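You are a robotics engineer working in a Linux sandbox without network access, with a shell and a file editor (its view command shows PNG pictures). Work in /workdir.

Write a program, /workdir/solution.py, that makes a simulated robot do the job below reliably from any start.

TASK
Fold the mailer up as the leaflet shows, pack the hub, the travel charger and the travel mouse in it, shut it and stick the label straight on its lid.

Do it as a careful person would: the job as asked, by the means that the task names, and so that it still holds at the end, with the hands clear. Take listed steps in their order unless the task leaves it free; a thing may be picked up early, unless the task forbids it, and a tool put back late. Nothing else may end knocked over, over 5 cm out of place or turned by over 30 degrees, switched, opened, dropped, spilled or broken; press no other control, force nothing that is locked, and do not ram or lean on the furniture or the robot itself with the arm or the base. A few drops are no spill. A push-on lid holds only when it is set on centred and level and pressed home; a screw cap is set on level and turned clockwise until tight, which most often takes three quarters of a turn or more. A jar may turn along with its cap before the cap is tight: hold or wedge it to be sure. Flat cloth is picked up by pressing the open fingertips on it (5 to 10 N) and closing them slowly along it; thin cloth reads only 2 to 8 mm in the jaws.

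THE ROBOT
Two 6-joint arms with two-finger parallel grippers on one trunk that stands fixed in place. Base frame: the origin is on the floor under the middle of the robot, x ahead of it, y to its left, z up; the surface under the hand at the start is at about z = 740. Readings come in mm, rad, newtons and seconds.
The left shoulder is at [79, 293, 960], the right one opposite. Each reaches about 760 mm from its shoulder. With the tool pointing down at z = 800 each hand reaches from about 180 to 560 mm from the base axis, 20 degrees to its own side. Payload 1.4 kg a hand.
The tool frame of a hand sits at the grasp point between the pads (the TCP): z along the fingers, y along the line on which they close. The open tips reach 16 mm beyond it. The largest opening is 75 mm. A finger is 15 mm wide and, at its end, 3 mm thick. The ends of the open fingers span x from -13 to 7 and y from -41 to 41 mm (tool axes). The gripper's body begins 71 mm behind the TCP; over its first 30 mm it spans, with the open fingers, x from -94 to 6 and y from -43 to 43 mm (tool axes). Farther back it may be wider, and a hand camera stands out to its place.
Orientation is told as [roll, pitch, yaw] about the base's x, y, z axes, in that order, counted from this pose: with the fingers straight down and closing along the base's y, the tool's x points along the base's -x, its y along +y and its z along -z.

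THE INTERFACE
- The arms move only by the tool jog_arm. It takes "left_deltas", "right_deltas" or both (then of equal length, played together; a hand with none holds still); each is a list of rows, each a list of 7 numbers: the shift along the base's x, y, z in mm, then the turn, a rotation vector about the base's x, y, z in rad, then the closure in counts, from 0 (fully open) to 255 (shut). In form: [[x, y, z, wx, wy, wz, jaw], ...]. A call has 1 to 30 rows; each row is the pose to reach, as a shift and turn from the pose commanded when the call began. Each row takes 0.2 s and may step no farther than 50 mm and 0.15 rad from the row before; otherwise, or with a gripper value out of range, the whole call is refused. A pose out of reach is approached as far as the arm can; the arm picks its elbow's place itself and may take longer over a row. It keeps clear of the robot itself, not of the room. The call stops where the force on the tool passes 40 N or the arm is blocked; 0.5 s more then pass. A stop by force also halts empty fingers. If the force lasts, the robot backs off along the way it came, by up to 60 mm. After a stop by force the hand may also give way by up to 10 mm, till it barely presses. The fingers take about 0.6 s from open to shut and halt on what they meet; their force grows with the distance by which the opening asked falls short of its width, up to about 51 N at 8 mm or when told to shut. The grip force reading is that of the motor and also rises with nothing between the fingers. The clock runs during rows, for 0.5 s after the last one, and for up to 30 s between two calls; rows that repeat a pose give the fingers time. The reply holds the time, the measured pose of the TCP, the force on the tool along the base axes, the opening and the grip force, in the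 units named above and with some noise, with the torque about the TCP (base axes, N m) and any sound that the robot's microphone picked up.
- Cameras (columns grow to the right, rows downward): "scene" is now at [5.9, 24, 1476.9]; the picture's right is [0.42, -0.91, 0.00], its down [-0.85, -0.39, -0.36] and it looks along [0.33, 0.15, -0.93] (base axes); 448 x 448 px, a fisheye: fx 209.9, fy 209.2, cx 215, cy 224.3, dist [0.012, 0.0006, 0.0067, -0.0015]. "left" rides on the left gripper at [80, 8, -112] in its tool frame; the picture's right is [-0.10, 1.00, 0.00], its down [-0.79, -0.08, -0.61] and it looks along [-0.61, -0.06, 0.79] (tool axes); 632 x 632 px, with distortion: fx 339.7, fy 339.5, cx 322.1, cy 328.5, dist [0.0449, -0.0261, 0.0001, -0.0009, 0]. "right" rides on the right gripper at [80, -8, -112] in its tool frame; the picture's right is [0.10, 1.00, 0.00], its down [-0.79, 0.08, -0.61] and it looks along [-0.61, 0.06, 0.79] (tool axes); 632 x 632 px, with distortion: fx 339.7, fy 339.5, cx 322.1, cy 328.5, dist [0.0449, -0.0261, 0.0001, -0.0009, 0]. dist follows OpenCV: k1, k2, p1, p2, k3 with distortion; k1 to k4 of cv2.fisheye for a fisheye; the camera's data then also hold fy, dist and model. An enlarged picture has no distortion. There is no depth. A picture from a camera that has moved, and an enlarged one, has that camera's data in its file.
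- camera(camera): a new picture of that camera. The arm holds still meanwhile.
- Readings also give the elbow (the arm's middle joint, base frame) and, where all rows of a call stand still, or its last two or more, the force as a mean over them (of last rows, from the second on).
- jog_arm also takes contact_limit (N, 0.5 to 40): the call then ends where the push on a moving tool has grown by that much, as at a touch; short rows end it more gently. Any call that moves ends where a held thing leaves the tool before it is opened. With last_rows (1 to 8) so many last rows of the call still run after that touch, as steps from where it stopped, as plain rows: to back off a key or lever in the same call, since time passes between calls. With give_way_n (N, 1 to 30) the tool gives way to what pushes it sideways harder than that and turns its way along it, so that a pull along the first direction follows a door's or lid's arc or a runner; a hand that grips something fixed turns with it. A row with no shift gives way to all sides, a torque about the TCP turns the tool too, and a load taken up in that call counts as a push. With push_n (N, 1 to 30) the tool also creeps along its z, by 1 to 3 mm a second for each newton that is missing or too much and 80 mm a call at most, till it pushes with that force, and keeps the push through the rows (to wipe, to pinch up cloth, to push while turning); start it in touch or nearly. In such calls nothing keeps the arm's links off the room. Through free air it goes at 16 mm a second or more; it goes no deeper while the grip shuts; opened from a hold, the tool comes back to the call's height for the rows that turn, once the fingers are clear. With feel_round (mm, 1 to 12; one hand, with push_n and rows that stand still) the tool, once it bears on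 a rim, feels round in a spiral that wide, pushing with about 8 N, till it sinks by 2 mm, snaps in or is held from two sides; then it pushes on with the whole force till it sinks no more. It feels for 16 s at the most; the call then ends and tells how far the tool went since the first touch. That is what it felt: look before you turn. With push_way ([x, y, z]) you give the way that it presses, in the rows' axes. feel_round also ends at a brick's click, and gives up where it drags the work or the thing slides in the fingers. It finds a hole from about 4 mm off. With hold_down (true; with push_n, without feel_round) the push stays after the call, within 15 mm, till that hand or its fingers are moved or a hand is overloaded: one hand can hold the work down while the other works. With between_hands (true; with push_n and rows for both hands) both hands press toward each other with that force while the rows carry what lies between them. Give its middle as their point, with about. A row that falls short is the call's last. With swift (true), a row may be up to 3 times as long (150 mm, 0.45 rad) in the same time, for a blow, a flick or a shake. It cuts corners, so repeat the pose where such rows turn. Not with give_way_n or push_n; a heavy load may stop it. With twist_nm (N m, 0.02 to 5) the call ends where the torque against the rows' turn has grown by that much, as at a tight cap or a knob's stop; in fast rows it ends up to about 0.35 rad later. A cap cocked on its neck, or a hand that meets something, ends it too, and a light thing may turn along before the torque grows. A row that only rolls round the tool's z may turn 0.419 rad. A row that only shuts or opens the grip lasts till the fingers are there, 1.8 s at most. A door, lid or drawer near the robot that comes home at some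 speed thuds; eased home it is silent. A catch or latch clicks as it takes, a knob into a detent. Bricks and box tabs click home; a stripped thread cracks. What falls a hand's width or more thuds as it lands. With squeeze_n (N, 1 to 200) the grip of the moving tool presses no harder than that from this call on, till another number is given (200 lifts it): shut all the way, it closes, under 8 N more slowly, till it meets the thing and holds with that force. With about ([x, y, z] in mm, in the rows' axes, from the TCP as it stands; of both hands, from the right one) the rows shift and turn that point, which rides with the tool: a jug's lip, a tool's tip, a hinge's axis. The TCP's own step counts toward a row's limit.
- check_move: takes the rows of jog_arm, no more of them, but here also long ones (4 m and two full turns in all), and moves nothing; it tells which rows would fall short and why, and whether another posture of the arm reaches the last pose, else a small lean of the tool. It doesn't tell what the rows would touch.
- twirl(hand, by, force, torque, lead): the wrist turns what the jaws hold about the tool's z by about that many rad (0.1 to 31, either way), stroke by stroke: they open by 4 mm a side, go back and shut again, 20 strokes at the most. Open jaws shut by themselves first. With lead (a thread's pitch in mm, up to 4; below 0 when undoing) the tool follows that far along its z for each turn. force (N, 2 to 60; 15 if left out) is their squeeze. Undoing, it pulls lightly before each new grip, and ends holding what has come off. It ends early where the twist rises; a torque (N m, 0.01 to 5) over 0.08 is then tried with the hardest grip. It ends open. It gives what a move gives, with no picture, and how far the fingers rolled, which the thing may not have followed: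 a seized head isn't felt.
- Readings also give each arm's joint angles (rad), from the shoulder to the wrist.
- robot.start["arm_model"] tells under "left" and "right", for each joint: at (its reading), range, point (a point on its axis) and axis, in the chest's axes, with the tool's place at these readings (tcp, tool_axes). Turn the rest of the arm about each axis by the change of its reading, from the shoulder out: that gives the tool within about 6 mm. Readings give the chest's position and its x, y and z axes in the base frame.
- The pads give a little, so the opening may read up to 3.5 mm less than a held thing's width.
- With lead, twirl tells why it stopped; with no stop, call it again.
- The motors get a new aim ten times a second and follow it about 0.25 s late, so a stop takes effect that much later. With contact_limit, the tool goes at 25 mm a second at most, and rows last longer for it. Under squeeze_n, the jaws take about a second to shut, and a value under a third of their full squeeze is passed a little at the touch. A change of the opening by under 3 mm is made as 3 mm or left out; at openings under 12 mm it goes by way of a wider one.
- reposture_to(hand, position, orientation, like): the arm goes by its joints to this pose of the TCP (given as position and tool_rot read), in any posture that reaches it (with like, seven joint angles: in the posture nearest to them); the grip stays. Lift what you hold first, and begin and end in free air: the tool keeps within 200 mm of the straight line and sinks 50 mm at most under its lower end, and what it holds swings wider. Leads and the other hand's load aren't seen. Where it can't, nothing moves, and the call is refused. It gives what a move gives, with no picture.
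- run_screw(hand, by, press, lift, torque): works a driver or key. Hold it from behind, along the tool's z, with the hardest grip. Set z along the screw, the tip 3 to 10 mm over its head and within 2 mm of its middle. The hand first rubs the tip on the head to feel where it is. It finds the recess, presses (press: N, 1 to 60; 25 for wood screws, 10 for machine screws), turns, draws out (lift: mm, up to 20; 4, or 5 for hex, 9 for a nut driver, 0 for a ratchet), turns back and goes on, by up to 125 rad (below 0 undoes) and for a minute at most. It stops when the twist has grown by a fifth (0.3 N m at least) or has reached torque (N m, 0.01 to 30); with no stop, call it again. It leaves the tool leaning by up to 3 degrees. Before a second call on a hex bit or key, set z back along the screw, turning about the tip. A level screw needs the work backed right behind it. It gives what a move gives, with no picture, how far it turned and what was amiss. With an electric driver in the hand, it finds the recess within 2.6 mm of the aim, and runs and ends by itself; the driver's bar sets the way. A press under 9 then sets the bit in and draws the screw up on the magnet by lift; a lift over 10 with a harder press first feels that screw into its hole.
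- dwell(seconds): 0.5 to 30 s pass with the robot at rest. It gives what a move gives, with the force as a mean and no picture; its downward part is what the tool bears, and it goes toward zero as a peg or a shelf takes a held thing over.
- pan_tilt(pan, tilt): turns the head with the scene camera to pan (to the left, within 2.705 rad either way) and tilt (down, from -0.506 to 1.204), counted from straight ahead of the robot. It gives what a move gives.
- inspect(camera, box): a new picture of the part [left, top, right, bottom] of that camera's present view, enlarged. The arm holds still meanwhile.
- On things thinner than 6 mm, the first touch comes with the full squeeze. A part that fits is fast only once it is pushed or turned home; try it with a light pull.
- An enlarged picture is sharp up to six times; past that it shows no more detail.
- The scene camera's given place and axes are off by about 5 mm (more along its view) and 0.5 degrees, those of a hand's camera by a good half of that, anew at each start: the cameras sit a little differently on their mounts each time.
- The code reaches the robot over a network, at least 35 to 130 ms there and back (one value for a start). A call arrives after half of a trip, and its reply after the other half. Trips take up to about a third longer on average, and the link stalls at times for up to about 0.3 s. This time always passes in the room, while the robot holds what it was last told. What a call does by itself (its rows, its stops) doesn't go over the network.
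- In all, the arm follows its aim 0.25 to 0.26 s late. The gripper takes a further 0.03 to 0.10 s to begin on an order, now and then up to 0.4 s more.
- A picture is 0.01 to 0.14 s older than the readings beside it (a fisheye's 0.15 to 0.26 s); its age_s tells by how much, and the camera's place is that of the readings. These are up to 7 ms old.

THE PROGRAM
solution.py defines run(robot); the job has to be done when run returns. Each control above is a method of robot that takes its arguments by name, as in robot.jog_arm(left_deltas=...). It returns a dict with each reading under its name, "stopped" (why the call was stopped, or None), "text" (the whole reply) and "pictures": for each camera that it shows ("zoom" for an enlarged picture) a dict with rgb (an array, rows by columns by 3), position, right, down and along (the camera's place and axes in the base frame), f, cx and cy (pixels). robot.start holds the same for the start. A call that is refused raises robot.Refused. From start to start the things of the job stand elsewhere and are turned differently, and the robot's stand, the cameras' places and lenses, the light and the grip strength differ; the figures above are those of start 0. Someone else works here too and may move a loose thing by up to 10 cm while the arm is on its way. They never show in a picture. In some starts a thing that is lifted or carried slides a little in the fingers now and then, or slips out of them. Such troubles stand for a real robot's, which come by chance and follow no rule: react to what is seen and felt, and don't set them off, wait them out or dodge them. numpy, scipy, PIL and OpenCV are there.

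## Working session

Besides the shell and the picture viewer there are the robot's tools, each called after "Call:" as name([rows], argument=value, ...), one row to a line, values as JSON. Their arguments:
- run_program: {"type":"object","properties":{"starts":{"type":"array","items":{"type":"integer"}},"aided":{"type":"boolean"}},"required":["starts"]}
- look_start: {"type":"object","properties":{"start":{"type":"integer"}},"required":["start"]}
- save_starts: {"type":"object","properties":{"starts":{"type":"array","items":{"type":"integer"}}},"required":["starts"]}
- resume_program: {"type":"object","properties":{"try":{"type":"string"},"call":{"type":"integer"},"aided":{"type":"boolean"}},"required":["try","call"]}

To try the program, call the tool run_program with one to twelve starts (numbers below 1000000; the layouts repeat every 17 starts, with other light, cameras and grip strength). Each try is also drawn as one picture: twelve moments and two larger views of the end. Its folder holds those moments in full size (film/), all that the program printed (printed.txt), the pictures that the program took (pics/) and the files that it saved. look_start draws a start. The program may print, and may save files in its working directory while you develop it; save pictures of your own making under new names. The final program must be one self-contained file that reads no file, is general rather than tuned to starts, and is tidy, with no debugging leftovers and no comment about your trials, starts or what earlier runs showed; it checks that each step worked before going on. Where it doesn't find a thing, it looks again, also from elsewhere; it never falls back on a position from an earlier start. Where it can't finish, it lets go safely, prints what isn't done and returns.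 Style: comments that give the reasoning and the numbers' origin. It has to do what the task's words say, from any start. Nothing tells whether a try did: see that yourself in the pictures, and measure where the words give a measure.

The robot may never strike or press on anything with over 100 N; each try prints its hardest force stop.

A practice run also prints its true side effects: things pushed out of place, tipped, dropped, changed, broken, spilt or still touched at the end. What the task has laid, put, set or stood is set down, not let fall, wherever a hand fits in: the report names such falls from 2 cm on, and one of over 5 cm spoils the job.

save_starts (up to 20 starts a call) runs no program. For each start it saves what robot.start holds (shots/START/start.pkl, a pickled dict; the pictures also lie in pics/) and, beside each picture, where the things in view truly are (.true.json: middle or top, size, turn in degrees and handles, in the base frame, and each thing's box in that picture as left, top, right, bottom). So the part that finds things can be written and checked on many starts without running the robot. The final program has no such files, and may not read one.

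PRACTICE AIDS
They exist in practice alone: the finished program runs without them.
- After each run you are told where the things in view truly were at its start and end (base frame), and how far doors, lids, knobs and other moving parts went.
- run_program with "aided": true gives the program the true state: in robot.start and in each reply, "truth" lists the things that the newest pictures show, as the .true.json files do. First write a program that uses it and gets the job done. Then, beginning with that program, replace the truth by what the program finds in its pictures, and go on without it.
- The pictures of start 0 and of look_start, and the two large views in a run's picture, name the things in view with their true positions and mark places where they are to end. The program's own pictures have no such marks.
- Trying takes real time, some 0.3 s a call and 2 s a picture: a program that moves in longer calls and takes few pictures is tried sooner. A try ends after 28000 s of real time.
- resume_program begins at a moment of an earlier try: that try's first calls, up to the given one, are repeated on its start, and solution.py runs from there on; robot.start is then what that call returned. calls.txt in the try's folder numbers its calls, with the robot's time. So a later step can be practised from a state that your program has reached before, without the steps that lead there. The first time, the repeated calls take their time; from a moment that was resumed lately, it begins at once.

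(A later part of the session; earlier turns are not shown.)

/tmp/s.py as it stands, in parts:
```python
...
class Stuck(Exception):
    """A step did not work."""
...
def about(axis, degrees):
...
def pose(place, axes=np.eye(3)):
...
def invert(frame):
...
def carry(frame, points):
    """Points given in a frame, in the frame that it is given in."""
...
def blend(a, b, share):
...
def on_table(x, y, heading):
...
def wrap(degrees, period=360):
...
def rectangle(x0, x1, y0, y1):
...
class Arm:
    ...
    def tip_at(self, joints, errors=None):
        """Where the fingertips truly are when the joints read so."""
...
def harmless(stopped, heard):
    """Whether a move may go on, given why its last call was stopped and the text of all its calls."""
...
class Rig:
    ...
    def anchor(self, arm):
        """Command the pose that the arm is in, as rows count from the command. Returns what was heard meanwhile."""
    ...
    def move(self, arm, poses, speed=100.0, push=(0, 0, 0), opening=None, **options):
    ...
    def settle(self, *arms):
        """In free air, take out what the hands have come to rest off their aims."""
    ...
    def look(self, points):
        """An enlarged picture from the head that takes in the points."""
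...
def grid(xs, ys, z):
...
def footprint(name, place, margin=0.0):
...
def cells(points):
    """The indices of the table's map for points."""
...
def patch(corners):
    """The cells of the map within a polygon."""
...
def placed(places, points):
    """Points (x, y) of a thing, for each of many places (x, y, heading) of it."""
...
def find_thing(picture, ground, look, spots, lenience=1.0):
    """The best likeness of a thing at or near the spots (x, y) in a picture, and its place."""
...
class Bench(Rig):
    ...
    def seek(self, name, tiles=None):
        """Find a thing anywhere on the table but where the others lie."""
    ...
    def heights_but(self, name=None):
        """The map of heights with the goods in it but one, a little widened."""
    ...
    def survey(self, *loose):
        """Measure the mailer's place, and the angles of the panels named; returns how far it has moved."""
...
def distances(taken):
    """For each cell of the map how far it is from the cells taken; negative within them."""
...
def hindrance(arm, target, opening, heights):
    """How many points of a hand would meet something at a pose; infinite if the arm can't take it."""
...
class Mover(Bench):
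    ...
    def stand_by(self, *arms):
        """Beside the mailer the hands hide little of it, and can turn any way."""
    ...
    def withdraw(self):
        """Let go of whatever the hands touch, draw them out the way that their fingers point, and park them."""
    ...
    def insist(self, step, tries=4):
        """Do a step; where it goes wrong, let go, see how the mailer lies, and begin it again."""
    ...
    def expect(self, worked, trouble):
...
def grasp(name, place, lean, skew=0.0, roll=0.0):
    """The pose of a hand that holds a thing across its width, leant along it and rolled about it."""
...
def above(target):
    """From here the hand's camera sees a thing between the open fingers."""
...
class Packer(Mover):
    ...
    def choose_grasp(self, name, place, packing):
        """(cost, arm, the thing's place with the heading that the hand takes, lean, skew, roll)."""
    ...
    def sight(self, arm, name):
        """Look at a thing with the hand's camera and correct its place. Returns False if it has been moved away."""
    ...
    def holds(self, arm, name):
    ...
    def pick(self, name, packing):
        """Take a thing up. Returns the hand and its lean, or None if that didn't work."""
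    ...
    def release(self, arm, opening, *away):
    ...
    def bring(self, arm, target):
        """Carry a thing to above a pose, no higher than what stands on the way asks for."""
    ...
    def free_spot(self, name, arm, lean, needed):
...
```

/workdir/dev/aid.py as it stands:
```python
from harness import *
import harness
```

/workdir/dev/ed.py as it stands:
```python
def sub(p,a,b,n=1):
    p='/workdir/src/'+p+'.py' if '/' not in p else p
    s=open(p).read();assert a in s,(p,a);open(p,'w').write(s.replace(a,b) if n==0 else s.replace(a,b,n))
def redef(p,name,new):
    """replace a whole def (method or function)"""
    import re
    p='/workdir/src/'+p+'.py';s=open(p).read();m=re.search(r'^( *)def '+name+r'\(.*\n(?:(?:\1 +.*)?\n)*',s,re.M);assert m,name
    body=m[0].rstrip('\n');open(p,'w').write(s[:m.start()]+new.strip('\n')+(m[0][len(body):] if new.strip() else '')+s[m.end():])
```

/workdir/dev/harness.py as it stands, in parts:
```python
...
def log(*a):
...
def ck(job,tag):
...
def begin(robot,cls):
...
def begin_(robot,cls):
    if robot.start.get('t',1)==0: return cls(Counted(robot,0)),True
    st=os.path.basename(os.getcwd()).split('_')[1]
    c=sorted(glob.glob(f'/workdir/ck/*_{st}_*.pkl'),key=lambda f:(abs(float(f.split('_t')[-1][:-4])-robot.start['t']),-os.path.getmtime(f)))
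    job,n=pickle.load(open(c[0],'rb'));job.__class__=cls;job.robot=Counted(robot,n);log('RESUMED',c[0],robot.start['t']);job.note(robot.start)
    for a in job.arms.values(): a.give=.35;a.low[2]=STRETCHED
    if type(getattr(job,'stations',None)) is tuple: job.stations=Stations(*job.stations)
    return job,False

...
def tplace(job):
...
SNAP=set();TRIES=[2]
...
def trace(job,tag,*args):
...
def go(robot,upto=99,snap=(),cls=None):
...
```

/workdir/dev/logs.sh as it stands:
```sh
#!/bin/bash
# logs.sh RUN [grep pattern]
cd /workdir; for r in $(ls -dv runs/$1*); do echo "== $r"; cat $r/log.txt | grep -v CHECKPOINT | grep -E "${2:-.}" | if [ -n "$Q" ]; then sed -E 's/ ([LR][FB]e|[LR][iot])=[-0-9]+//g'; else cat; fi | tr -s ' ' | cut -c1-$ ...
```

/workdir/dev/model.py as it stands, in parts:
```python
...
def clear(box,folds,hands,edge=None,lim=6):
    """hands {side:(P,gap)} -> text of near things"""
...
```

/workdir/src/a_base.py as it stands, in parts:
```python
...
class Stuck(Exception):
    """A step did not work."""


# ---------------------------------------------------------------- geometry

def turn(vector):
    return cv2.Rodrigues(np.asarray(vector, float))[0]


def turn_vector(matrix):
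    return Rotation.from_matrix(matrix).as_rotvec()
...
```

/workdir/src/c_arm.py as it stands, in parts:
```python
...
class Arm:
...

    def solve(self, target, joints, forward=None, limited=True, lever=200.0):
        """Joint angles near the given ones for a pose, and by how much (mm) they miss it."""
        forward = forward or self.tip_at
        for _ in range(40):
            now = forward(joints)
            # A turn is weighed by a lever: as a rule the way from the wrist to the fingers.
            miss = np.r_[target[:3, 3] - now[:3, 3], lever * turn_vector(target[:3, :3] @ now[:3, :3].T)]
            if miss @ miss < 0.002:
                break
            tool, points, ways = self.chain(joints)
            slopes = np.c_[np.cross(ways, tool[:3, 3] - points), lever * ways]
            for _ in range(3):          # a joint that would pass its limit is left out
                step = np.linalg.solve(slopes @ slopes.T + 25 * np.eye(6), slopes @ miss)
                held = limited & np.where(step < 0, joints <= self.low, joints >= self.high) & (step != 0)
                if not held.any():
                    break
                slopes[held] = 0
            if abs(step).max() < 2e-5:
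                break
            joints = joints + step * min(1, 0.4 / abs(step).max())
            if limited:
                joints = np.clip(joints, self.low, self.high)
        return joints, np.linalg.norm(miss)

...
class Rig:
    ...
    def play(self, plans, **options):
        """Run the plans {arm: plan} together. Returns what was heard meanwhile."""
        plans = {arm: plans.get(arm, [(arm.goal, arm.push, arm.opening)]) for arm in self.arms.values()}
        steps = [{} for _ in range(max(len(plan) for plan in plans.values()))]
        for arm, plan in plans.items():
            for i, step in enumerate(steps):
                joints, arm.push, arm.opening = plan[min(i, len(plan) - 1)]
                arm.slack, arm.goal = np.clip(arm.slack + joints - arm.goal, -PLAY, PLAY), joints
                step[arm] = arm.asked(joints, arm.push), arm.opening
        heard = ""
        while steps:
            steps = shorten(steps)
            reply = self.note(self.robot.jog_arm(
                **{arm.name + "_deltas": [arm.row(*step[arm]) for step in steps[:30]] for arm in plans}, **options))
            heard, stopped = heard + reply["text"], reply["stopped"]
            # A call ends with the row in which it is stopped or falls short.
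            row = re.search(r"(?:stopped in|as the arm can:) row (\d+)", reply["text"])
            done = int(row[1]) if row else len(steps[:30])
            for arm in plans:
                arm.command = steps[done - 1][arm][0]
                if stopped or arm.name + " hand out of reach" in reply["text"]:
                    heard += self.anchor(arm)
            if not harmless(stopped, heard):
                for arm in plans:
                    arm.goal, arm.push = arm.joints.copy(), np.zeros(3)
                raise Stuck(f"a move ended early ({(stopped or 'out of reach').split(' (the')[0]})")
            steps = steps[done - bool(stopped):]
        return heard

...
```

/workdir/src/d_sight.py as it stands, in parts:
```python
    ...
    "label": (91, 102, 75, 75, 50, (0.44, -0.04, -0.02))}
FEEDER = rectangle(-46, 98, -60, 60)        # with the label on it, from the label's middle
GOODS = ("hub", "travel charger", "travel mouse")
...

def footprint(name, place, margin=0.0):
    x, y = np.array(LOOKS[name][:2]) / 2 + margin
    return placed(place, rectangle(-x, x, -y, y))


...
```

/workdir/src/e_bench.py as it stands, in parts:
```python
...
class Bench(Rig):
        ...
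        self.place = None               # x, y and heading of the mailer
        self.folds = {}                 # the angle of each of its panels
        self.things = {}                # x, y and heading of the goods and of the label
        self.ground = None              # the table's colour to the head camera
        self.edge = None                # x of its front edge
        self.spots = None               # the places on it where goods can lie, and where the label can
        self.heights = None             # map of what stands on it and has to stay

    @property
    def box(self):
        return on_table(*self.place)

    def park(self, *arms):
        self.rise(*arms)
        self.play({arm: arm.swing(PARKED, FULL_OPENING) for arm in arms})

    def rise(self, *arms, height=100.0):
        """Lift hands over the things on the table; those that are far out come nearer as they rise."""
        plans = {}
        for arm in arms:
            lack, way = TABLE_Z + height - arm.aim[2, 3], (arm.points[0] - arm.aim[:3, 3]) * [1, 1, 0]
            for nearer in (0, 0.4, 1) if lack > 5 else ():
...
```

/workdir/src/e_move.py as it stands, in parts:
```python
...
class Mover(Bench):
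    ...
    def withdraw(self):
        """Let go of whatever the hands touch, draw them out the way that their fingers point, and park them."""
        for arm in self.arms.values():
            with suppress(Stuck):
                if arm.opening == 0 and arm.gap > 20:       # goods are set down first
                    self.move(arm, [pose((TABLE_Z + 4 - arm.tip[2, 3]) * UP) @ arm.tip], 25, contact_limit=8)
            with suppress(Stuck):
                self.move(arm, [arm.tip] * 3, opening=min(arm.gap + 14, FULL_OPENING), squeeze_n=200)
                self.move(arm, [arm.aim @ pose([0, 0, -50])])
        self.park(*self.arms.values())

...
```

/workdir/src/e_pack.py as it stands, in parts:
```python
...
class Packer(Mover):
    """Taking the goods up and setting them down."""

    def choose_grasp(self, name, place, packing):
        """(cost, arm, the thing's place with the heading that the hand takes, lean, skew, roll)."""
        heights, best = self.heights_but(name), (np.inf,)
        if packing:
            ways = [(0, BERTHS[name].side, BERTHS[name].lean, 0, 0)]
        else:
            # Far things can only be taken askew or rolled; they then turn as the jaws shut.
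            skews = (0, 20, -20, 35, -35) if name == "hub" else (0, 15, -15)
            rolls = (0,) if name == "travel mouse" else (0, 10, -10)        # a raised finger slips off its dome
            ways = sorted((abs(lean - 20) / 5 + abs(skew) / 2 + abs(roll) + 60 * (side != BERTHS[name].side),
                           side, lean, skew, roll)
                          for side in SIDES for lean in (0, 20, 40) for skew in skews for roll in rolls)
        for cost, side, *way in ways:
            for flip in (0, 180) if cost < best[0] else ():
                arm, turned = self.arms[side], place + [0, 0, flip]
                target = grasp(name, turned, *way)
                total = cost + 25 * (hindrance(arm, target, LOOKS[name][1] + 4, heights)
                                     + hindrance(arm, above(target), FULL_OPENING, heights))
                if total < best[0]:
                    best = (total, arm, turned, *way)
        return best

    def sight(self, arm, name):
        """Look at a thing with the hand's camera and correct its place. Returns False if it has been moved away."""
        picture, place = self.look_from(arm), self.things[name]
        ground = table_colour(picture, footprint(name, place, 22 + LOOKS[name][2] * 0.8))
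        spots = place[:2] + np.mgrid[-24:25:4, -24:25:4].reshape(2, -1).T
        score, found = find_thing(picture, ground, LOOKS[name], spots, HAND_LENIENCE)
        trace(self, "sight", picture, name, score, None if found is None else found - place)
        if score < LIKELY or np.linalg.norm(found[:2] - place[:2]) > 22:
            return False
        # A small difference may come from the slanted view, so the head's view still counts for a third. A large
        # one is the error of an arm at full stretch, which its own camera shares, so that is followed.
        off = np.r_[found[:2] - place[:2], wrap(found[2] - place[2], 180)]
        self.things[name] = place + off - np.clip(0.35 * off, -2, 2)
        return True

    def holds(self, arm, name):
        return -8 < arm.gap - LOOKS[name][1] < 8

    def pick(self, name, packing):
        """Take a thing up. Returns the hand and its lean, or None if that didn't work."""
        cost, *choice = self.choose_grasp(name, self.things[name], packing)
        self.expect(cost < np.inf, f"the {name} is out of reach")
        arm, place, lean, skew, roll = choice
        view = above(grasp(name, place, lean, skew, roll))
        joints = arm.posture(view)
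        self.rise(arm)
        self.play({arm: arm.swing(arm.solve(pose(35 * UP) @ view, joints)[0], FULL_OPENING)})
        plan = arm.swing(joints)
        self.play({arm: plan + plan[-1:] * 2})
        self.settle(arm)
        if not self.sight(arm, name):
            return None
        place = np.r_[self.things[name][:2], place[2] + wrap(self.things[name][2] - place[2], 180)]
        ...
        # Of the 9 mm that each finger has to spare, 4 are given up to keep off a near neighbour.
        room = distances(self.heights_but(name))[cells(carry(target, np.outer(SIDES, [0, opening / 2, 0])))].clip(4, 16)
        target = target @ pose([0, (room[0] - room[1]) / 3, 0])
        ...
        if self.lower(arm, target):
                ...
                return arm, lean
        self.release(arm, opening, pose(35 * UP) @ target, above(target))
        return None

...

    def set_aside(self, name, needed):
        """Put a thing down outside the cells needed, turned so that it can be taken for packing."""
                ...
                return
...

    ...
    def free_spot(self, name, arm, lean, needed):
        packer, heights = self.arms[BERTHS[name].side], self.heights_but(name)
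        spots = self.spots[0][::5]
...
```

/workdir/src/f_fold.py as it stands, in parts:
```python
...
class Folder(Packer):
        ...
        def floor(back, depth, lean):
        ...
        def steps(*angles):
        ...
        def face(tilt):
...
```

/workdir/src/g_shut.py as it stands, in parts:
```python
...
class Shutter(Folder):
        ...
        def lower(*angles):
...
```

```bash
cd /workdir/dev && cat > p1.py <<'EOF'
from ed import *
sub('a_base','''    """A step did not work."""
''','''    """A step did not work."""


class Lost(Stuck):
    """A thing isn't in the hand that should have it; it is to be sought near a place."""

    def __init__(self, place):
        super().__init__("a thing isn't in the hand")
        self.place = np.array(place[:2])
''')
sub('c_arm','''    def solve(self, target''','''    @property
    def laden(self):
        """Whether the jaws are shut on one of the goods, of which the narrowest is 34 mm wide."""
        return self.opening == 0 and self.gap > 20

    def solve(self, target''')
sub('c_arm','''        steps = [{} for _ in range(max(len(plan) for plan in plans.values()))]
''','''        steps = [{} for _ in range(max(len(plan) for plan in plans.values()))]
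        carrying = [arm for arm, plan in plans.items() if arm.laden and plan[-1][2] == 0]
''')
sub('c_arm','''            if not harmless(stopped, heard):
                for arm in plans:
                    arm.goal, arm.push = arm.joints.copy(), np.zeros(3)
''','''            emptied = [arm for arm in carrying if "left the tool" in heard and not arm.laden]
            if emptied or not harmless(stopped, heard):
                for arm in plans:
                    arm.goal, arm.push = arm.joints.copy(), np.zeros(3)
                if emptied:
                    raise Lost(emptied[0].tip[:3, 3])
''')
sub('e_move','''if arm.opening == 0 and arm.gap > 20:       # goods''','''if arm.laden:           # goods''')
sub('d_sight','''FEEDER = rect''','''# Length, width and height of a thing that has fallen and stands on a narrow face.
ON_EDGE = {"hub": [(105, 17, 34)], "travel charger": [(64, 22, 44), (44, 22, 64)], "travel mouse": []}
FEEDER = rect''')
sub('e_pack','''    """Taking the goods up and setting them down."""
''','''    """Taking the goods up and setting them down."""

    def __init__(self, robot):
        super().__init__(robot)
        self.filled_without = {}        # for each thing, how much of the tray was filled before it went in

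    def obstacles(self, name):
        """The map of heights round a thing, with the tray and its upright lid once they stand."""
        tray = LID_Z * patch(placed(self.place, rectangle(-62, 62, -109, 109)))
        lid = 220.0 * patch(placed(self.place, rectangle(40, 62, -144, 144)))
        return np.maximum(self.heights_but(name), np.maximum(tray, lid) * bool(self.folds))
''')
sub('e_pack','heights, best = self.heights_but(name), (np.inf,)','heights, best = self.obstacles(name), (np.inf,)')
sub('e_pack','room = distances(self.heights_but(name))[','room = distances(self.obstacles(name))[')
sub('e_pack','packer, heights = self.arms[BERTHS[name].side], self.heights_but(name)','packer, heights = self.arms[BERTHS[name].side], self.obstacles(name)')
sub('e_pack','''Returns the hand and its lean, or None if that didn't work."""''','''Returns the hand and its lean."""''')
sub('e_pack','''        if not self.sight(arm, name):
            return None''','''        if not self.sight(arm, name):
            raise Lost(place)''')
sub('e_pack','''above(target))
        return None''','''above(target))
        raise Lost(place)''')
redef('e_pack','set_aside','''
    def regain(self, name, near):
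        """Find a thing that was lost near a place. If it has come to stand on a narrow face, it is laid flat first."""
        spots = self.spots[1][np.linalg.norm(self.spots[1] - near, axis=1) < 130]
        picture = self.look(grid(near[0] + np.array([-190, 190]), near[1] + np.array([-190, 190]), TABLE_Z))
        # The two outlines can be much alike. In doubt it stands, for the finger passes over a thing that lies flat.
        best = (max(LIKELY, 0.8 * find_thing(picture, self.ground, LOOKS[name], spots)[0]), None, None)
        for length, width, height in ON_EDGE[name]:
            found = find_thing(picture, self.ground, (length, width, 2, height - 2, *LOOKS[name][4:]), spots)
            trace(self, "note", "edge", picture, best[0], found, height)
            best = max(best, (*found, height), key=lambda each: each[0])
        if best[1] is not None:
            self.lay_flat(name, *best[1:])
        self.seek(name)

    def lay_flat(self, name, place, height):
        """Ease a standing thing over by a push near its top, toward the side on which there is more room."""
        cost, *choice = self.choose_grasp(name, place, False)
        self.expect(cost < np.inf, f"the {name} is out of reach")
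        arm, place, lean, skew, _ = choice
        room = distances(self.obstacles(name))[cells(placed(place, [(0, 40), (0, -40)]))]
        way, target = on_table(*place)[:3, 1] * (1 if room[0] > room[1] else -1), grasp(name, place, lean, skew)
        # It goes over once its top has moved by its thickness. The finger rises with the face that it pushes.
        poses = [pose(far * way + (height + up) * UP) @ target
                 for far, up in [(-36, 20), (-36, -16), (-14, -16), (18, -9), (18, 20)]]
        self.bring(arm, poses[1])
        self.move(arm, poses[:1] * 4, opening=0)
        self.settle(arm)
        self.move(arm, poses[1:], 30)
        trace(self, "eased", arm)

    def set_aside(self, name, needed):
        """Put a thing down outside the cells needed, turned so that it can be taken for packing."""
        for _ in range(4):
            place = self.things[name]
            if not np.any(needed & patch(footprint(name, place))) and self.choose_grasp(name, place, True)[0] < 30:
                return
            try:
                arm, lean = self.pick(name, False)
                self.things[name] = self.free_spot(name, arm, lean, needed)
                target = grasp(name, self.things[name], lean)
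                self.bring(arm, target)
                self.move(arm, [pose(14 * UP) @ target], 70)
                self.lower(arm, target)
            except Lost as lost:
                self.withdraw()
                self.regain(name, lost.place)
                continue
            self.release(arm, LOOKS[name][1] + 16, pose(30 * UP) @ target)
            self.seek(name)
            if np.linalg.norm(self.things[name][:2] - target[:2, 3]) < 15 and arm.side == BERTHS[name].side:
                return
''')
redef('e_pack','pack','''
    def stow(self, name):
        """Bring a thing in over the side wall and set it on the tray's floor."""
        berth = BERTHS[name]

        def at(x, y, z):
            tilted = pose([x, y, CARD + z + LOOKS[name][1] / 2 * sin(berth.roll)],
                          about(UP, berth.heading) @ about([1, 0, 0], berth.roll))
            return self.box @ tilted @ invert(on_table(0, 0, 0)) @ grasp(name, (0, 0, 0), berth.lean)
        arm, _ = self.pick(name, True)
        self.bring(arm, at(0, arm.side * 230, -CARD))
        self.survey("lid")
        over, entry, home = at(-20, berth.entry[1], 70), at(*berth.entry, 62), at(*berth.place, 0)
        self.move(arm, [at(0, arm.side * 200, 70), at(-20, arm.side * 150, 70), over, entry], 120)
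        self.settle(arm)
        trace(self, "over", arm)
        if not self.holds(arm, name):
            raise Lost(arm.tip[:3, 3])
        self.move(arm, [at(*berth.entry, 40), at(*berth.landing, 26), at(*berth.landing, 14)], 40)
        self.lower(arm, blend(at(*berth.landing, 0), home, 0.5))
        self.move(arm, [pose((arm.aim - home)[:3, 3] * UP) @ home], 30)
        trace(self, "down", arm)
        self.release(arm, arm.gap + 9, at(*berth.place, 26), entry, pose(20 * UP) @ over)
        self.stand_by(arm)

    def pack(self, name):
        """Get a thing into the tray; if it is lost on the way, find it again."""
        near = None
        for _ in range(6):
            # The least that shows of a thing is the charger's 2000 square mm.
            if (area := self.filled()) > self.filled_without.setdefault(name, area) + 900:
                del self.things[name]
                return
            if near is not None:
                self.regain(name, near)
            self.set_aside(name, patch(placed(self.place, rectangle(-110, 110, -170, 170))))
            try:
                self.stow(name)
                near = self.place[:2]
            except Lost as lost:
                self.withdraw()
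                near = lost.place
        raise Stuck(f"the {name} doesn't get into the box")
''')
sub('/workdir/dev/harness.py',"    if type(getattr(job,'stations'","    job.__dict__.setdefault('filled_without',{})\n    if type(getattr(job,'stations'")
EOF
python p1.py; cd ..; cat > dev/drops.py <<'EOF'
"""dev only: practise the recovery by letting go of a thing at a chosen place of its way (box frame |y| below a value)"""
from aid import *
def dropper(plan):
    plan=dict(plan)
    class J(Job):
        def stow(self,name):
            self.now=name;return super().stow(name)
        def filled(self):
            a=super().filled();B=invert(on_table(*tplace(self)-[4,-5.4,-.4]))
            log('   filled',a,*[f"{t['name'][-5:]} {carry(B,t['centre']).round()} h{wrap(t['yaw']+(t['name']!='hub')*90-self.place[2],180):.0f} t{t['tilt']}" for t in self.robot.truth if t['name'] in GOODS]);return a
        def play(self,plans,**o):
            n=getattr(self,'now',None)
            for arm,p in plans.items():
                if arm.laden and plan.get(n):
                    k=[i for i,s in enumerate(p) if arm.side*carry(invert(self.box),arm.tip_at(s[0])[:3,3])[1]<plan[n][0]]
                    if k:
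                        plan[n]=plan[n][1:];log('   DROP',n)
                        super().play({arm:p[:k[0]]+[(*p[k[0]][:2],75)]*3});self.move(arm,[arm.aim]*3,opening=0)
                        raise Lost(arm.tip[:3,3])
            return super().play(plans,**o)
    return J
EOF
cat > solution.py <<'EOF'
import sys;sys.path.insert(0,'/workdir/dev')
from aid import *
TRIES[0]=2
@safe
def run(robot): go(robot,upto=7,snap={'eased'})
EOF
```

```text
(no output)
```

Call:
resume_program(try="117_start143", call=341, aided=true)

```text
start 143: the program ran to its end; ended at 916 s after 377 calls; force stops 0; side effects: none; picture: runs/118_start143/film.png
truly, at the start (base frame, mm): mailer middle [358.0, -92.0, 741.0], turned -104.0 degrees; hub middle [520.0, 311.0, 748.0], turned -163.0 degrees; mailer inside top [362.0, -93.0, 743.0], turned -104.0 degrees; travel charger middle [306.0, -412.0, 751.0], turned -144.0 degrees; travel mouse middle [523.0, 188.0, 752.0], turned -72.0 degrees; label middle [630.0, -369.0, 815.0], turned -87.0 degrees; mailer left front ear middle [307.0, 50.0, 741.0], turned to -0.0 degrees (shut 90.0, open 0.0); mailer right back ear middle [409.0, -233.0, 741.0], turned to 0.0 degrees (shut 90.0, open 0.0); mailer right outer wall middle [326.0, -220.0, 741.0], turned to -0.0 degrees (shut 90.0, open 0.0); mailer right wall top middle [318.0, -250.0, 741.0], turned to 0.0 degrees (shut 90.0, open 0.0); mailer left wall top middle [398.0, 67.0, 741.0], turned to 0.0 degrees (shut 90.0, open 0.0); mailer left inner wall middle [406.0, 98.0, 741.0], turned to 0.0 degrees (shut 90.0, open 0.0); mailer left outer wall middle [390.0, 36.0, 741.0], turned to -0.0 degrees (shut 90.0, open 0.0); mailer right inner wall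 middle [311.0, -281.0, 741.0], turned to 0.0 degrees (shut 90.0, open 0.0); mailer back wall middle [441.0, -112.0, 741.0], turned to -0.0 degrees (shut 90.0, open 0.0); mailer right lid wing middle [495.0, -242.0, 741.0], turned to 0.0 degrees (shut 90.0, open 0.0)
truly, at the end (base frame, mm): mailer middle [343.0, -46.0, 741.0], turned -92.0 degrees; hub middle [306.0, 147.0, 757.0], turned 108.0 degrees; mailer inside top [347.0, -46.0, 743.0], turned -92.0 degrees; travel charger middle [306.0, -412.0, 751.0], turned -144.0 degrees; travel mouse middle [576.0, 217.0, 752.0], turned -139.0 degrees; label middle [630.0, -369.0, 815.0], turned -87.0 degrees; orange clip caddy middle [340.0, 300.0, 759.0], turned -84.0 degrees; mailer right lid wing middle [387.0, -160.0, 854.0], turned to -1.1 degrees (shut 90.0, open 0.0); mailer right wall top middle [340.0, -146.0, 799.0], turned to 80.1 degrees (shut 90.0, open 0.0); mailer right outer wall middle [340.0, -149.0, 770.0], turned to 89.6 degrees (shut 90.0, open 0.0); mailer right inner wall middle [340.0, -142.0, 772.0], turned to 99.1 degrees (shut 90.0, open 0.0); mailer tuck flap middle [379.0, -47.0, 932.0], turned to 0.7 degrees (shut 90.0, open 0.0); mailer left lid wing middle [393.0, 66.0, 854.0], turned to 1.3 degrees (shut 90.0, open 0.0); mailer lid middle [390.0, -47.0, 853.0], turned to 7.4 degrees (shut 90.0, open 0.0); mailer left wall top middle [346.0, 54.0, 799.0], turned to 80.2 degrees (shut 90.0, open 0.0)
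truly, parts that move: mailer left front ear turns from 90 (shut) to 0 (open) degrees: -0 at the start, -12.8 to 152.7 on the way, 89.5 at the end; mailer right back ear turns from 90 (shut) to 0 (open) degrees: 0 at the start, -1 to 146.2 on the way, 89.5 at the end; mailer right outer wall turns from 90 (shut) to 0 (open) degrees: -0 at the start, -0 to 90.5 on the way, 89.6 at the end; mailer right wall top turns from 90 (shut) to 0 (open) degrees: 0 at the start, -0.1 to 98.7 on the way, 80.1 at the end; mailer left wall top turns from 90 (shut) to 0 (open) degrees: 0 at the start, -0.2 to 98.9 on the way, 80.2 at the end; mailer left inner wall turns from 90 (shut) to 0 (open) degrees: 0 at the start, 0 to 108.3 on the way, 98.9 at the end; mailer left outer wall turns from 90 (shut) to 0 (open) degrees: -0 at the start, -0 to 90.4 on the way, 89.6 at the end; mailer right inner wall turns from 90 (shut) to 0 (open) degrees: 0 at the start, 0 to 109.3 on the way, 99.1 at the end
Trying again, as the hub can't be found.
```

```bash
cd /workdir && Q=1 W=190 dev/logs.sh 118 | head -24; python dev/mont.py 3 500 $(ls runs/118_start143/snaps/*_{note,eased,eased_l}.png | sort | head -6)
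```

```text
== runs/118_start143
RESUMED /workdir/ck/117_start143_341_t552.4.pkl 552.4
--- 7 packing the hub [341] t=552.4
[343] survey [357. -9.5 -0.2] err[ 1.6 -1.2 -0.2] 0.98 lid:7 | box 361,-7,741 h0 F~90 Lw=-1 Rw=-1
[348] sight hub 0.53 [1.4 3.6 0.8] err[1. 2.3 0.4]
[352] gripped: box 361,-7,741 h0 B=89 F~90 Lw=-1 lid=5 | l off [-0.9 -0.1 0.2] F [0 0 1] g33.7
[355] survey [357. -9.5 -0.2] err[ 1.6 -1.2 -0.2] 0.98 lid:7 | box 361,-7,741 h0 B=89 F=90 Lw=-1 lid=5
 # 356 stopped in row 6 (left hand): the held thing left the tool; the commanded pose is now the measured one
[365] survey [357. -9.5 -0.2] err[ 1.6 -1.2 -0.2] 0.98 lid:7 | box 361,-7,741 h0 F~90 Lw=-1 Rw=-1
[367] note edge 0.22 (0.29,[368.5 162.1 -61. ]) 34
[372] eased: box 343,-42,741 h1 B=91 F=90 Lw=2 lid=8 | l off [-0.7 0.4 -2. ] F [ 0 0 -2] g0.0
[400] seek hub (0.24,[341.5 157.9 -60.9]) err[4.1 1.2 1.1]
[405] sight hub 0.24 [-24.1 -4. -25.5] err[-20. -2.8 -24.4]
[411] note edge 0.22 (0.30,[332.6 153.5 -60.1]) 34
[417] eased: box 343,-42,741 h1 B=91 F=90 Lw=2 lid=8 | l off [ 1.1 -0.6 -0.9] F [ 1 0 -2] g0.0
[445] seek hub (0.26,[352.5 162.9 -64.9]) err[4.1 1.2 1.1]
[449] sight hub 0.26 [ -6.1 -24.2 -3.9] err[ -2. -23. -2.8]
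[455] note edge 0.22 (0.32,[343. 158.6 -65.2]) 34
[461] eased: box 343,-42,741 h1 B=91 F=90 Lw=2 lid=8 | l off [-0.1 -2.7 -2.4] F [ 0 0 -2] g0.0
[489] seek hub (0.24,[365.1 169.9 -68.4]) err[-1.3 0.2 -0.4]
[493] sight hub 0.22 [-6.9 -6.5 1. ] err[-8.2 -6.3 0.6]
[499] note edge 0.22 (0.28,[361.4 166.4 -67.1]) 34
[506] eased: box 343,-42,741 h1 B=91 F=90 Lw=2 lid=8 | l off [-0.7 -1.8 0.2] F [ 0 0 -1] g0.0
[534] seek hub (0.25,[341.5 156.9 -63. ]) err[4.1 1.2 1. ]
```

View /workdir/dev/a.png

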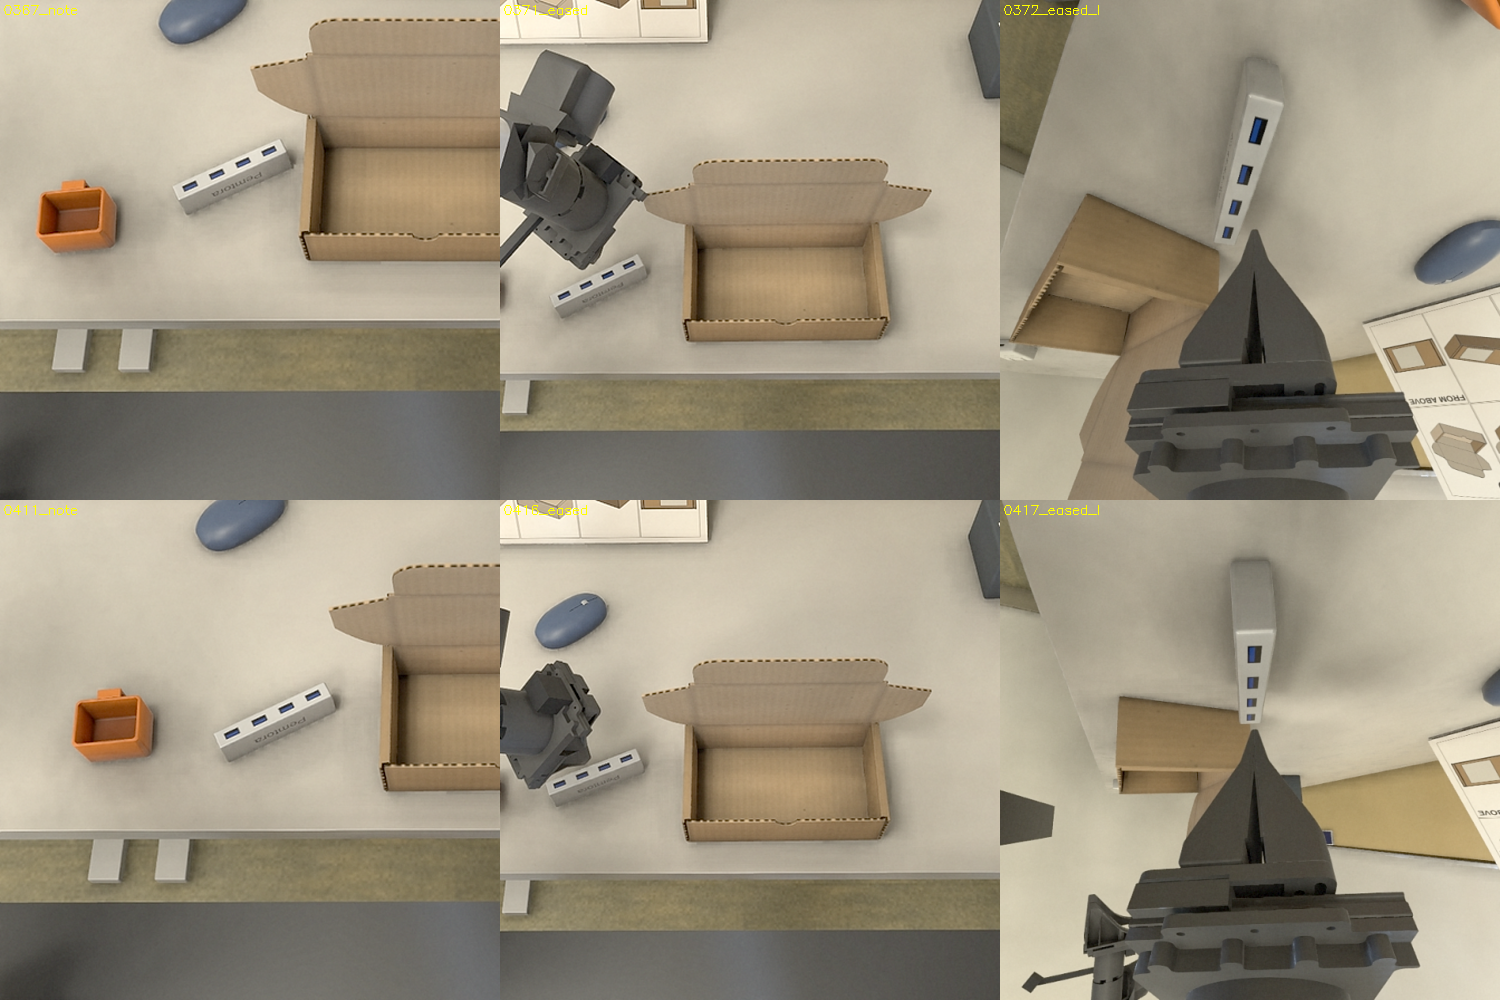

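```bash
cd /workdir/dev && cat > p1.py <<'EOF'
from ed import *
sub('c_arm','''one of the goods, of which the narrowest is 34 mm wide."""
        return self.opening == 0 and self.gap > 20''','''one of the goods, of which the thinnest measures 17 mm."""
        return self.opening == 0 and self.gap > 12''')
sub('d_sight','''def footprint(name''','''def looks(name):
    """How a thing looks lying flat, and then on each of its narrow faces."""
    return [LOOKS[name]] + [(length, width, 2, height - 2, *LOOKS[name][4:]) for length, width, height in ON_EDGE[name]]


def footprint(name''')
sub('e_pack','''before it went in
''','''before it went in
        self.fallen = set()             # the things that may stand on a narrow face
''')
sub('e_pack','''        score, found = find_thing(picture, ground, LOOKS[name], spots, HAND_LENIENCE)
''','''        finds = [find_thing(picture, ground, look, spots, HAND_LENIENCE)
                 for look in (looks(name) if name in self.fallen else [LOOKS[name]])]
        score, found = max(finds, key=lambda find: find[0])
''')
sub('e_pack','''        return -8 < arm.gap - LOOKS[name][1] < 8
''','''        return abs(arm.gap - LOOKS[name][1]) < 8 or arm.laden and name in self.fallen
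''')
redef('e_pack','lay_flat','')
redef('e_pack','regain','''
    def regain(self, name, near):
        """Find a thing that was lost near a place. Narrow faces are sought only there, as much else looks like them."""
        spots = self.spots[1][np.linalg.norm(self.spots[1] - near, axis=1) < 130]
        picture = self.look(grid(near[0] + np.array([-190, 190]), near[1] + np.array([-190, 190]), TABLE_Z))
        finds = [find_thing(picture, self.ground, look, spots) for look in looks(name)]
        trace(self, "note", "edge", picture, *finds)
        # From aslant the outlines can be much alike; in doubt, the jaws will tell.
        if any(score > max(LIKELY, 0.8 * finds[0][0]) for score, _ in finds[1:]):
            self.fallen.add(name)
            self.things[name] = max(finds, key=lambda find: find[0])[1]
        else:
            self.fallen.discard(name)
            self.seek(name)
''')
redef('e_pack','set_aside','''
    def set_aside(self, name, needed):
        """Have a thing lie flat outside the cells needed, turned so that it can be taken for packing."""
        for _ in range(5):
            place = self.things[name]
            if not (name in self.fallen or np.any(needed & patch(footprint(name, place)))
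                    or self.choose_grasp(name, place, True)[0] >= 30):
                return
            try:
                arm, lean = self.pick(name, False)
                place = self.things[name] = self.free_spot(name, arm, lean, needed)
                self.put_down(arm, name, lean)
            except Lost as lost:
                self.withdraw()
                self.regain(name, lost.place)
                continue
            self.seek(name)
            if np.linalg.norm(self.things[name][:2] - place[:2]) < 15 and arm.side == BERTHS[name].side:
                return

    def put_down(self, arm, name, lean):
        """Set a held thing on its place. One held on edge is tilted well past the 27 degrees at which it goes over."""
        on_edge, heights = arm.gap < LOOKS[name][1] - 8, self.obstacles(name)
        target = min((grasp(name, self.things[name], lean, 0, roll) for roll in ((45, -45) if on_edge else (0,))),
                     key=lambda target: hindrance(arm, target, FULL_OPENING, heights))
        self.bring(arm, target)
        self.move(arm, [pose(14 * UP) @ target], 70)
        self.lower(arm, target)
        self.release(arm, LOOKS[name][1] + 16, target @ pose([0, 0, -70]) if on_edge else pose(30 * UP) @ target)
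        trace(self, "put", arm)
        self.fallen.discard(name)
''')
sub('/workdir/dev/harness.py',"job.__dict__.setdefault('filled_without',{})","job.__dict__.setdefault('filled_without',{});job.__dict__.setdefault('fallen',set())")
EOF
python p1.py; cd ..; sed -i "s/'eased'/'put','gripped'/; s/TRIES\[0\]=2/TRIES[0]=1/" solution.py
```

```text
(no output)
```

Call:
resume_program(try="117_start143", call=341, aided=true)

```text
start 143: the program ran to its end; ended at 591 s after 29 calls; force stops 0; side effects: none; picture: runs/119_start143/film.png
truly, at the start (base frame, mm): mailer middle [358.0, -92.0, 741.0], turned -104.0 degrees; hub middle [520.0, 311.0, 748.0], turned -163.0 degrees; mailer inside top [362.0, -93.0, 743.0], turned -104.0 degrees; travel charger middle [306.0, -412.0, 751.0], turned -144.0 degrees; travel mouse middle [523.0, 188.0, 752.0], turned -72.0 degrees; label middle [630.0, -369.0, 815.0], turned -87.0 degrees; mailer left front ear middle [307.0, 50.0, 741.0], turned to -0.0 degrees (shut 90.0, open 0.0); mailer right back ear middle [409.0, -233.0, 741.0], turned to 0.0 degrees (shut 90.0, open 0.0); mailer right outer wall middle [326.0, -220.0, 741.0], turned to -0.0 degrees (shut 90.0, open 0.0); mailer right wall top middle [318.0, -250.0, 741.0], turned to 0.0 degrees (shut 90.0, open 0.0); mailer left wall top middle [398.0, 67.0, 741.0], turned to 0.0 degrees (shut 90.0, open 0.0); mailer left inner wall middle [406.0, 98.0, 741.0], turned to 0.0 degrees (shut 90.0, open 0.0); mailer left outer wall middle [390.0, 36.0, 741.0], turned to -0.0 degrees (shut 90.0, open 0.0); mailer right inner wall middle [311.0, -281.0, 741.0], turned to 0.0 degrees (shut 90.0, open 0.0); mailer back wall middle [441.0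, -112.0, 741.0], turned to -0.0 degrees (shut 90.0, open 0.0); mailer right lid wing middle [495.0, -242.0, 741.0], turned to 0.0 degrees (shut 90.0, open 0.0)
truly, at the end (base frame, mm): mailer middle [368.0, -8.0, 741.0], turned -92.0 degrees; hub middle [398.0, -50.0, 751.0], turned 89.0 degrees; mailer inside top [372.0, -8.0, 743.0], turned -92.0 degrees; travel charger middle [306.0, -412.0, 751.0], turned -144.0 degrees; travel mouse middle [576.0, 217.0, 752.0], turned -139.0 degrees; label middle [630.0, -369.0, 815.0], turned -87.0 degrees; orange clip caddy middle [340.0, 300.0, 759.0], turned -84.0 degrees; mailer right lid wing middle [417.0, -122.0, 854.0], turned to -1.1 degrees (shut 90.0, open 0.0); mailer right wall top middle [364.0, -108.0, 799.0], turned to 80.2 degrees (shut 90.0, open 0.0); mailer left lid wing middle [425.0, 103.0, 854.0], turned to -1.1 degrees (shut 90.0, open 0.0); mailer right front ear middle [333.0, -107.0, 769.0], turned to 89.5 degrees (shut 90.0, open 0.0); mailer right outer wall middle [364.0, -111.0, 770.0], turned to 89.6 degrees (shut 90.0, open 0.0); mailer left wall top middle [371.0, 93.0, 799.0], turned to 80.2 degrees (shut 90.0, open 0.0); mailer right inner wall middle [364.0, -104.0, 772.0], turned to 99.0 degrees (shut 90.0, open 0.0); mailer left front ear middle [340.0, 94.0, 769.0], turned to 89.5 degrees (shut 90.0, open 0.0); mailer left outer wall middle [371.0, 96.0, 770.0], turned to 89.6 degrees (shut 90.0, open 0.0)
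truly, parts that move: mailer left front ear turns from 90 (shut) to 0 (open) degrees: -0 at the start, -0 to 89.5 on the way, 89.5 at the end; mailer right back ear turns from 90 (shut) to 0 (open) degrees: 0 at the start, 0 to 89.5 on the way, 89.5 at the end; mailer right outer wall turns from 90 (shut) to 0 (open) degrees: -0 at the start, -0 to 89.6 on the way, 89.6 at the end; mailer right wall top turns from 90 (shut) to 0 (open) degrees: 0 at the start, 0 to 80.2 on the way, 80.2 at the end; mailer left wall top turns from 90 (shut) to 0 (open) degrees: 0 at the start, 0 to 80.2 on the way, 80.2 at the end; mailer left inner wall turns from 90 (shut) to 0 (open) degrees: 0 at the start, 0 to 98.9 on the way, 98.9 at the end; mailer left outer wall turns from 90 (shut) to 0 (open) degrees: -0 at the start, -0 to 89.6 on the way, 89.6 at the end; mailer right inner wall turns from 90 (shut) to 0 (open) degrees: 0 at the start, 0 to 99.1 on the way, 99 at the end
```

```bash
cd /workdir && cat >> dev/harness.py <<'EOF'
def jump(robot,stage,upto=99,snap=(),cls=None):
    """go on from a moment that is no checkpoint (hands clear)"""
    SNAP.clear();SNAP.update(snap);j,_=begin(robot,cls or Job)
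    for a in j.arms.values(): a.goal=a.joints.copy();a.opening=a.gap;j.anchor(a)
    for i,(n,f) in enumerate(j.steps()):
        if stage<=i<=upto:
            log(f'--- {i} {n} [{j.robot.n}] t={j.robot.t}');j.insist(f,TRIES[0]);j.stage=i+1;ck(j,n)
EOF
sed -n '358,366p' runs/118_start143/calls.txt; cat > solution.py <<'EOF'
import sys;sys.path.insert(0,'/workdir/dev')
from drops import *
TRIES[0]=1
@safe
def run(robot): jump(robot,7,7,snap={'put','gripped'},cls=dropper({}))
EOF
```

```text
358 575.2 s reposture_to
359 576.4 s jog_arm
360 577.6 s jog_arm
361 578.7 s jog_arm
362 579.9 s jog_arm
363 584.9 s jog_arm
364 585.9 s jog_arm
365 585.9 s inspect
366 586.1 s inspect
```

Call:
resume_program(try="117_start143", call=364, aided=true)

```text
start 143: the program ran to its end; ended at 590 s after 8 calls; force stops 0; side effects: kit hub was dropped, not set down; hub was let fall 10 cm into its place; picture: runs/120_start143/film.png
truly, at the start (base frame, mm): mailer middle [358.0, -92.0, 741.0], turned -104.0 degrees; hub middle [520.0, 311.0, 748.0], turned -163.0 degrees; mailer inside top [362.0, -93.0, 743.0], turned -104.0 degrees; travel charger middle [306.0, -412.0, 751.0], turned -144.0 degrees; travel mouse middle [523.0, 188.0, 752.0], turned -72.0 degrees; label middle [630.0, -369.0, 815.0], turned -87.0 degrees; mailer left front ear middle [307.0, 50.0, 741.0], turned to -0.0 degrees (shut 90.0, open 0.0); mailer right back ear middle [409.0, -233.0, 741.0], turned to 0.0 degrees (shut 90.0, open 0.0); mailer right outer wall middle [326.0, -220.0, 741.0], turned to -0.0 degrees (shut 90.0, open 0.0); mailer right wall top middle [318.0, -250.0, 741.0], turned to 0.0 degrees (shut 90.0, open 0.0); mailer left wall top middle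 [398.0, 67.0, 741.0], turned to 0.0 degrees (shut 90.0, open 0.0); mailer left inner wall middle [406.0, 98.0, 741.0], turned to 0.0 degrees (shut 90.0, open 0.0); mailer left outer wall middle [390.0, 36.0, 741.0], turned to -0.0 degrees (shut 90.0, open 0.0); mailer right inner wall middle [311.0, -281.0, 741.0], turned to 0.0 degrees (shut 90.0, open 0.0); mailer back wall middle [441.0, -112.0, 741.0], turned to -0.0 degrees (shut 90.0, open 0.0); mailer right lid wing middle [495.0, -242.0, 741.0], turned to 0.0 degrees (shut 90.0, open 0.0)
truly, at the end (base frame, mm): 
truly, parts that move: mailer left front ear turns from 90 (shut) to 0 (open) degrees: -0 at the start, -0 to -0 on the way, -0 at the end; mailer right back ear turns from 90 (shut) to 0 (open) degrees: 0 at the start, 0 to 89.5 on the way, 89.5 at the end; mailer right outer wall turns from 90 (shut) to 0 (open) degrees: -0 at the start, -0 to 89.6 on the way, 89.6 at the end; mailer right wall top turns from 90 (shut) to 0 (open) degrees: 0 at the start, 0 to 80 on the way, 80 at the end; mailer left wall top turns from 90 (shut) to 0 (open) degrees: 0 at the start, 0 to 80.2 on the way, 80.2 at the end; mailer left inner wall turns from 90 (shut) to 0 (open) degrees: 0 at the start, 0 to 98.9 on the way, 98.9 at the end; mailer left outer wall turns from 90 (shut) to 0 (open) degrees: -0 at the start, -0 to 89.6 on the way, 89.6 at the end; mailer right inner wall turns from 90 (shut) to 0 (open) degrees: 0 at the start, 0 to 99.1 on the way, 99.1 at the end
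```

```bash
cd /workdir && Q=1 W=200 dev/logs.sh 120 | head -6; sed -i "s/a=super().filled();B=invert(on_table(\*tplace(self)-\[4,-5.4,-.4\]))/a=super().filled();B=invert(self.box)@self.M/; s/for t in self.robot.truth if/for t in self.robot.truth or [] if/" dev/drops.py
```

```text
== runs/120_start143
RESUMED /workdir/ck/119_start143_370_t591.4.pkl 586.4
--- 7 packing the hub [372] t=588.0
[374] survey [363.5 -8. -5.8] err? 0.98 lid:7 | 
EXC TypeError("unsupported operand type(s) for -: 'NoneType' and 'list'") [('sol', 5), ('har', 157), ('e_m', 130), ('i_j', 99), ('e_p', 234), ('dro', 9)]
[378] exc: 
```

Call:
resume_program(try="118_start143", call=365, aided=true)

```text
start 143: the program ran to its end; ended at 590 s after 10 calls; force stops 0; side effects: kit hub was dropped, not set down; hub was let fall 11 cm into its place; picture: runs/121_start143/film.png
truly, at the start (base frame, mm): mailer middle [358.0, -92.0, 741.0], turned -104.0 degrees; hub middle [520.0, 311.0, 748.0], turned -163.0 degrees; mailer inside top [362.0, -93.0, 743.0], turned -104.0 degrees; travel charger middle [306.0, -412.0, 751.0], turned -144.0 degrees; travel mouse middle [523.0, 188.0, 752.0], turned -72.0 degrees; label middle [630.0, -369.0, 815.0], turned -87.0 degrees; mailer left front ear middle [307.0, 50.0, 741.0], turned to -0.0 degrees (shut 90.0, open 0.0); mailer right back ear middle [409.0, -233.0, 741.0], turned to 0.0 degrees (shut 90.0, open 0.0); mailer right outer wall middle [326.0, -220.0, 741.0], turned to -0.0 degrees (shut 90.0, open 0.0); mailer right wall top middle [318.0, -250.0, 741.0], turned to 0.0 degrees (shut 90.0, open 0.0); mailer left wall top middle [398.0, 67.0, 741.0], turned to 0.0 degrees (shut 90.0, open 0.0); mailer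 left inner wall middle [406.0, 98.0, 741.0], turned to 0.0 degrees (shut 90.0, open 0.0); mailer left outer wall middle [390.0, 36.0, 741.0], turned to -0.0 degrees (shut 90.0, open 0.0); mailer right inner wall middle [311.0, -281.0, 741.0], turned to 0.0 degrees (shut 90.0, open 0.0); mailer back wall middle [441.0, -112.0, 741.0], turned to -0.0 degrees (shut 90.0, open 0.0); mailer right lid wing middle [495.0, -242.0, 741.0], turned to 0.0 degrees (shut 90.0, open 0.0)
truly, at the end (base frame, mm): mailer middle [364.0, -27.0, 741.0], turned -84.0 degrees; hub middle [310.0, 141.0, 748.0], turned 128.0 degrees; mailer inside top [368.0, -26.0, 743.0], turned -84.0 degrees; travel charger middle [306.0, -412.0, 751.0], turned -144.0 degrees; travel mouse middle [576.0, 217.0, 752.0], turned -139.0 degrees; label middle [630.0, -369.0, 815.0], turned -87.0 degrees; orange clip caddy middle [340.0, 300.0, 759.0], turned -84.0 degrees; mailer right lid wing middle [428.0, -134.0, 854.0], turned to -1.1 degrees (shut 90.0, open 0.0); mailer right wall top middle [374.0, -127.0, 799.0], turned to 80.0 degrees (shut 90.0, open 0.0); mailer right outer wall middle [374.0, -130.0, 770.0], turned to 89.6 degrees (shut 90.0, open 0.0); mailer left lid wing middle [406.0, 91.0, 854.0], turned to -1.2 degrees (shut 90.0, open 0.0); mailer right inner wall middle [373.0, -123.0, 772.0], turned to 99.1 degrees (shut 90.0, open 0.0); mailer left wall top middle [354.0, 73.0, 799.0], turned to 80.3 degrees (shut 90.0, open 0.0); mailer left outer wall middle [354.0, 76.0, 770.0], turned to 89.6 degrees (shut 90.0, open 0.0); mailer left inner wall middle [355.0, 69.0, 772.0], turned to 98.9 degrees (shut 90.0, open 0.0)
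truly, parts that move: mailer left front ear turns from 90 (shut) to 0 (open) degrees: -0 at the start, -0 to 89.5 on the way, 89.5 at the end; mailer right back ear turns from 90 (shut) to 0 (open) degrees: 0 at the start, 0 to 89.5 on the way, 89.5 at the end; mailer right outer wall turns from 90 (shut) to 0 (open) degrees: -0 at the start, -0 to 89.6 on the way, 89.6 at the end; mailer right wall top turns from 90 (shut) to 0 (open) degrees: 0 at the start, 0 to 80 on the way, 80 at the end; mailer left wall top turns from 90 (shut) to 0 (open) degrees: 0 at the start, 0 to 80.3 on the way, 80.3 at the end; mailer left inner wall turns from 90 (shut) to 0 (open) degrees: 0 at the start, 0 to 98.9 on the way, 98.9 at the end; mailer left outer wall turns from 90 (shut) to 0 (open) degrees: -0 at the start, -0 to 89.6 on the way, 89.6 at the end; mailer right inner wall turns from 90 (shut) to 0 (open) degrees: 0 at the start, 0 to 99.1 on the way, 99.1 at the end
```

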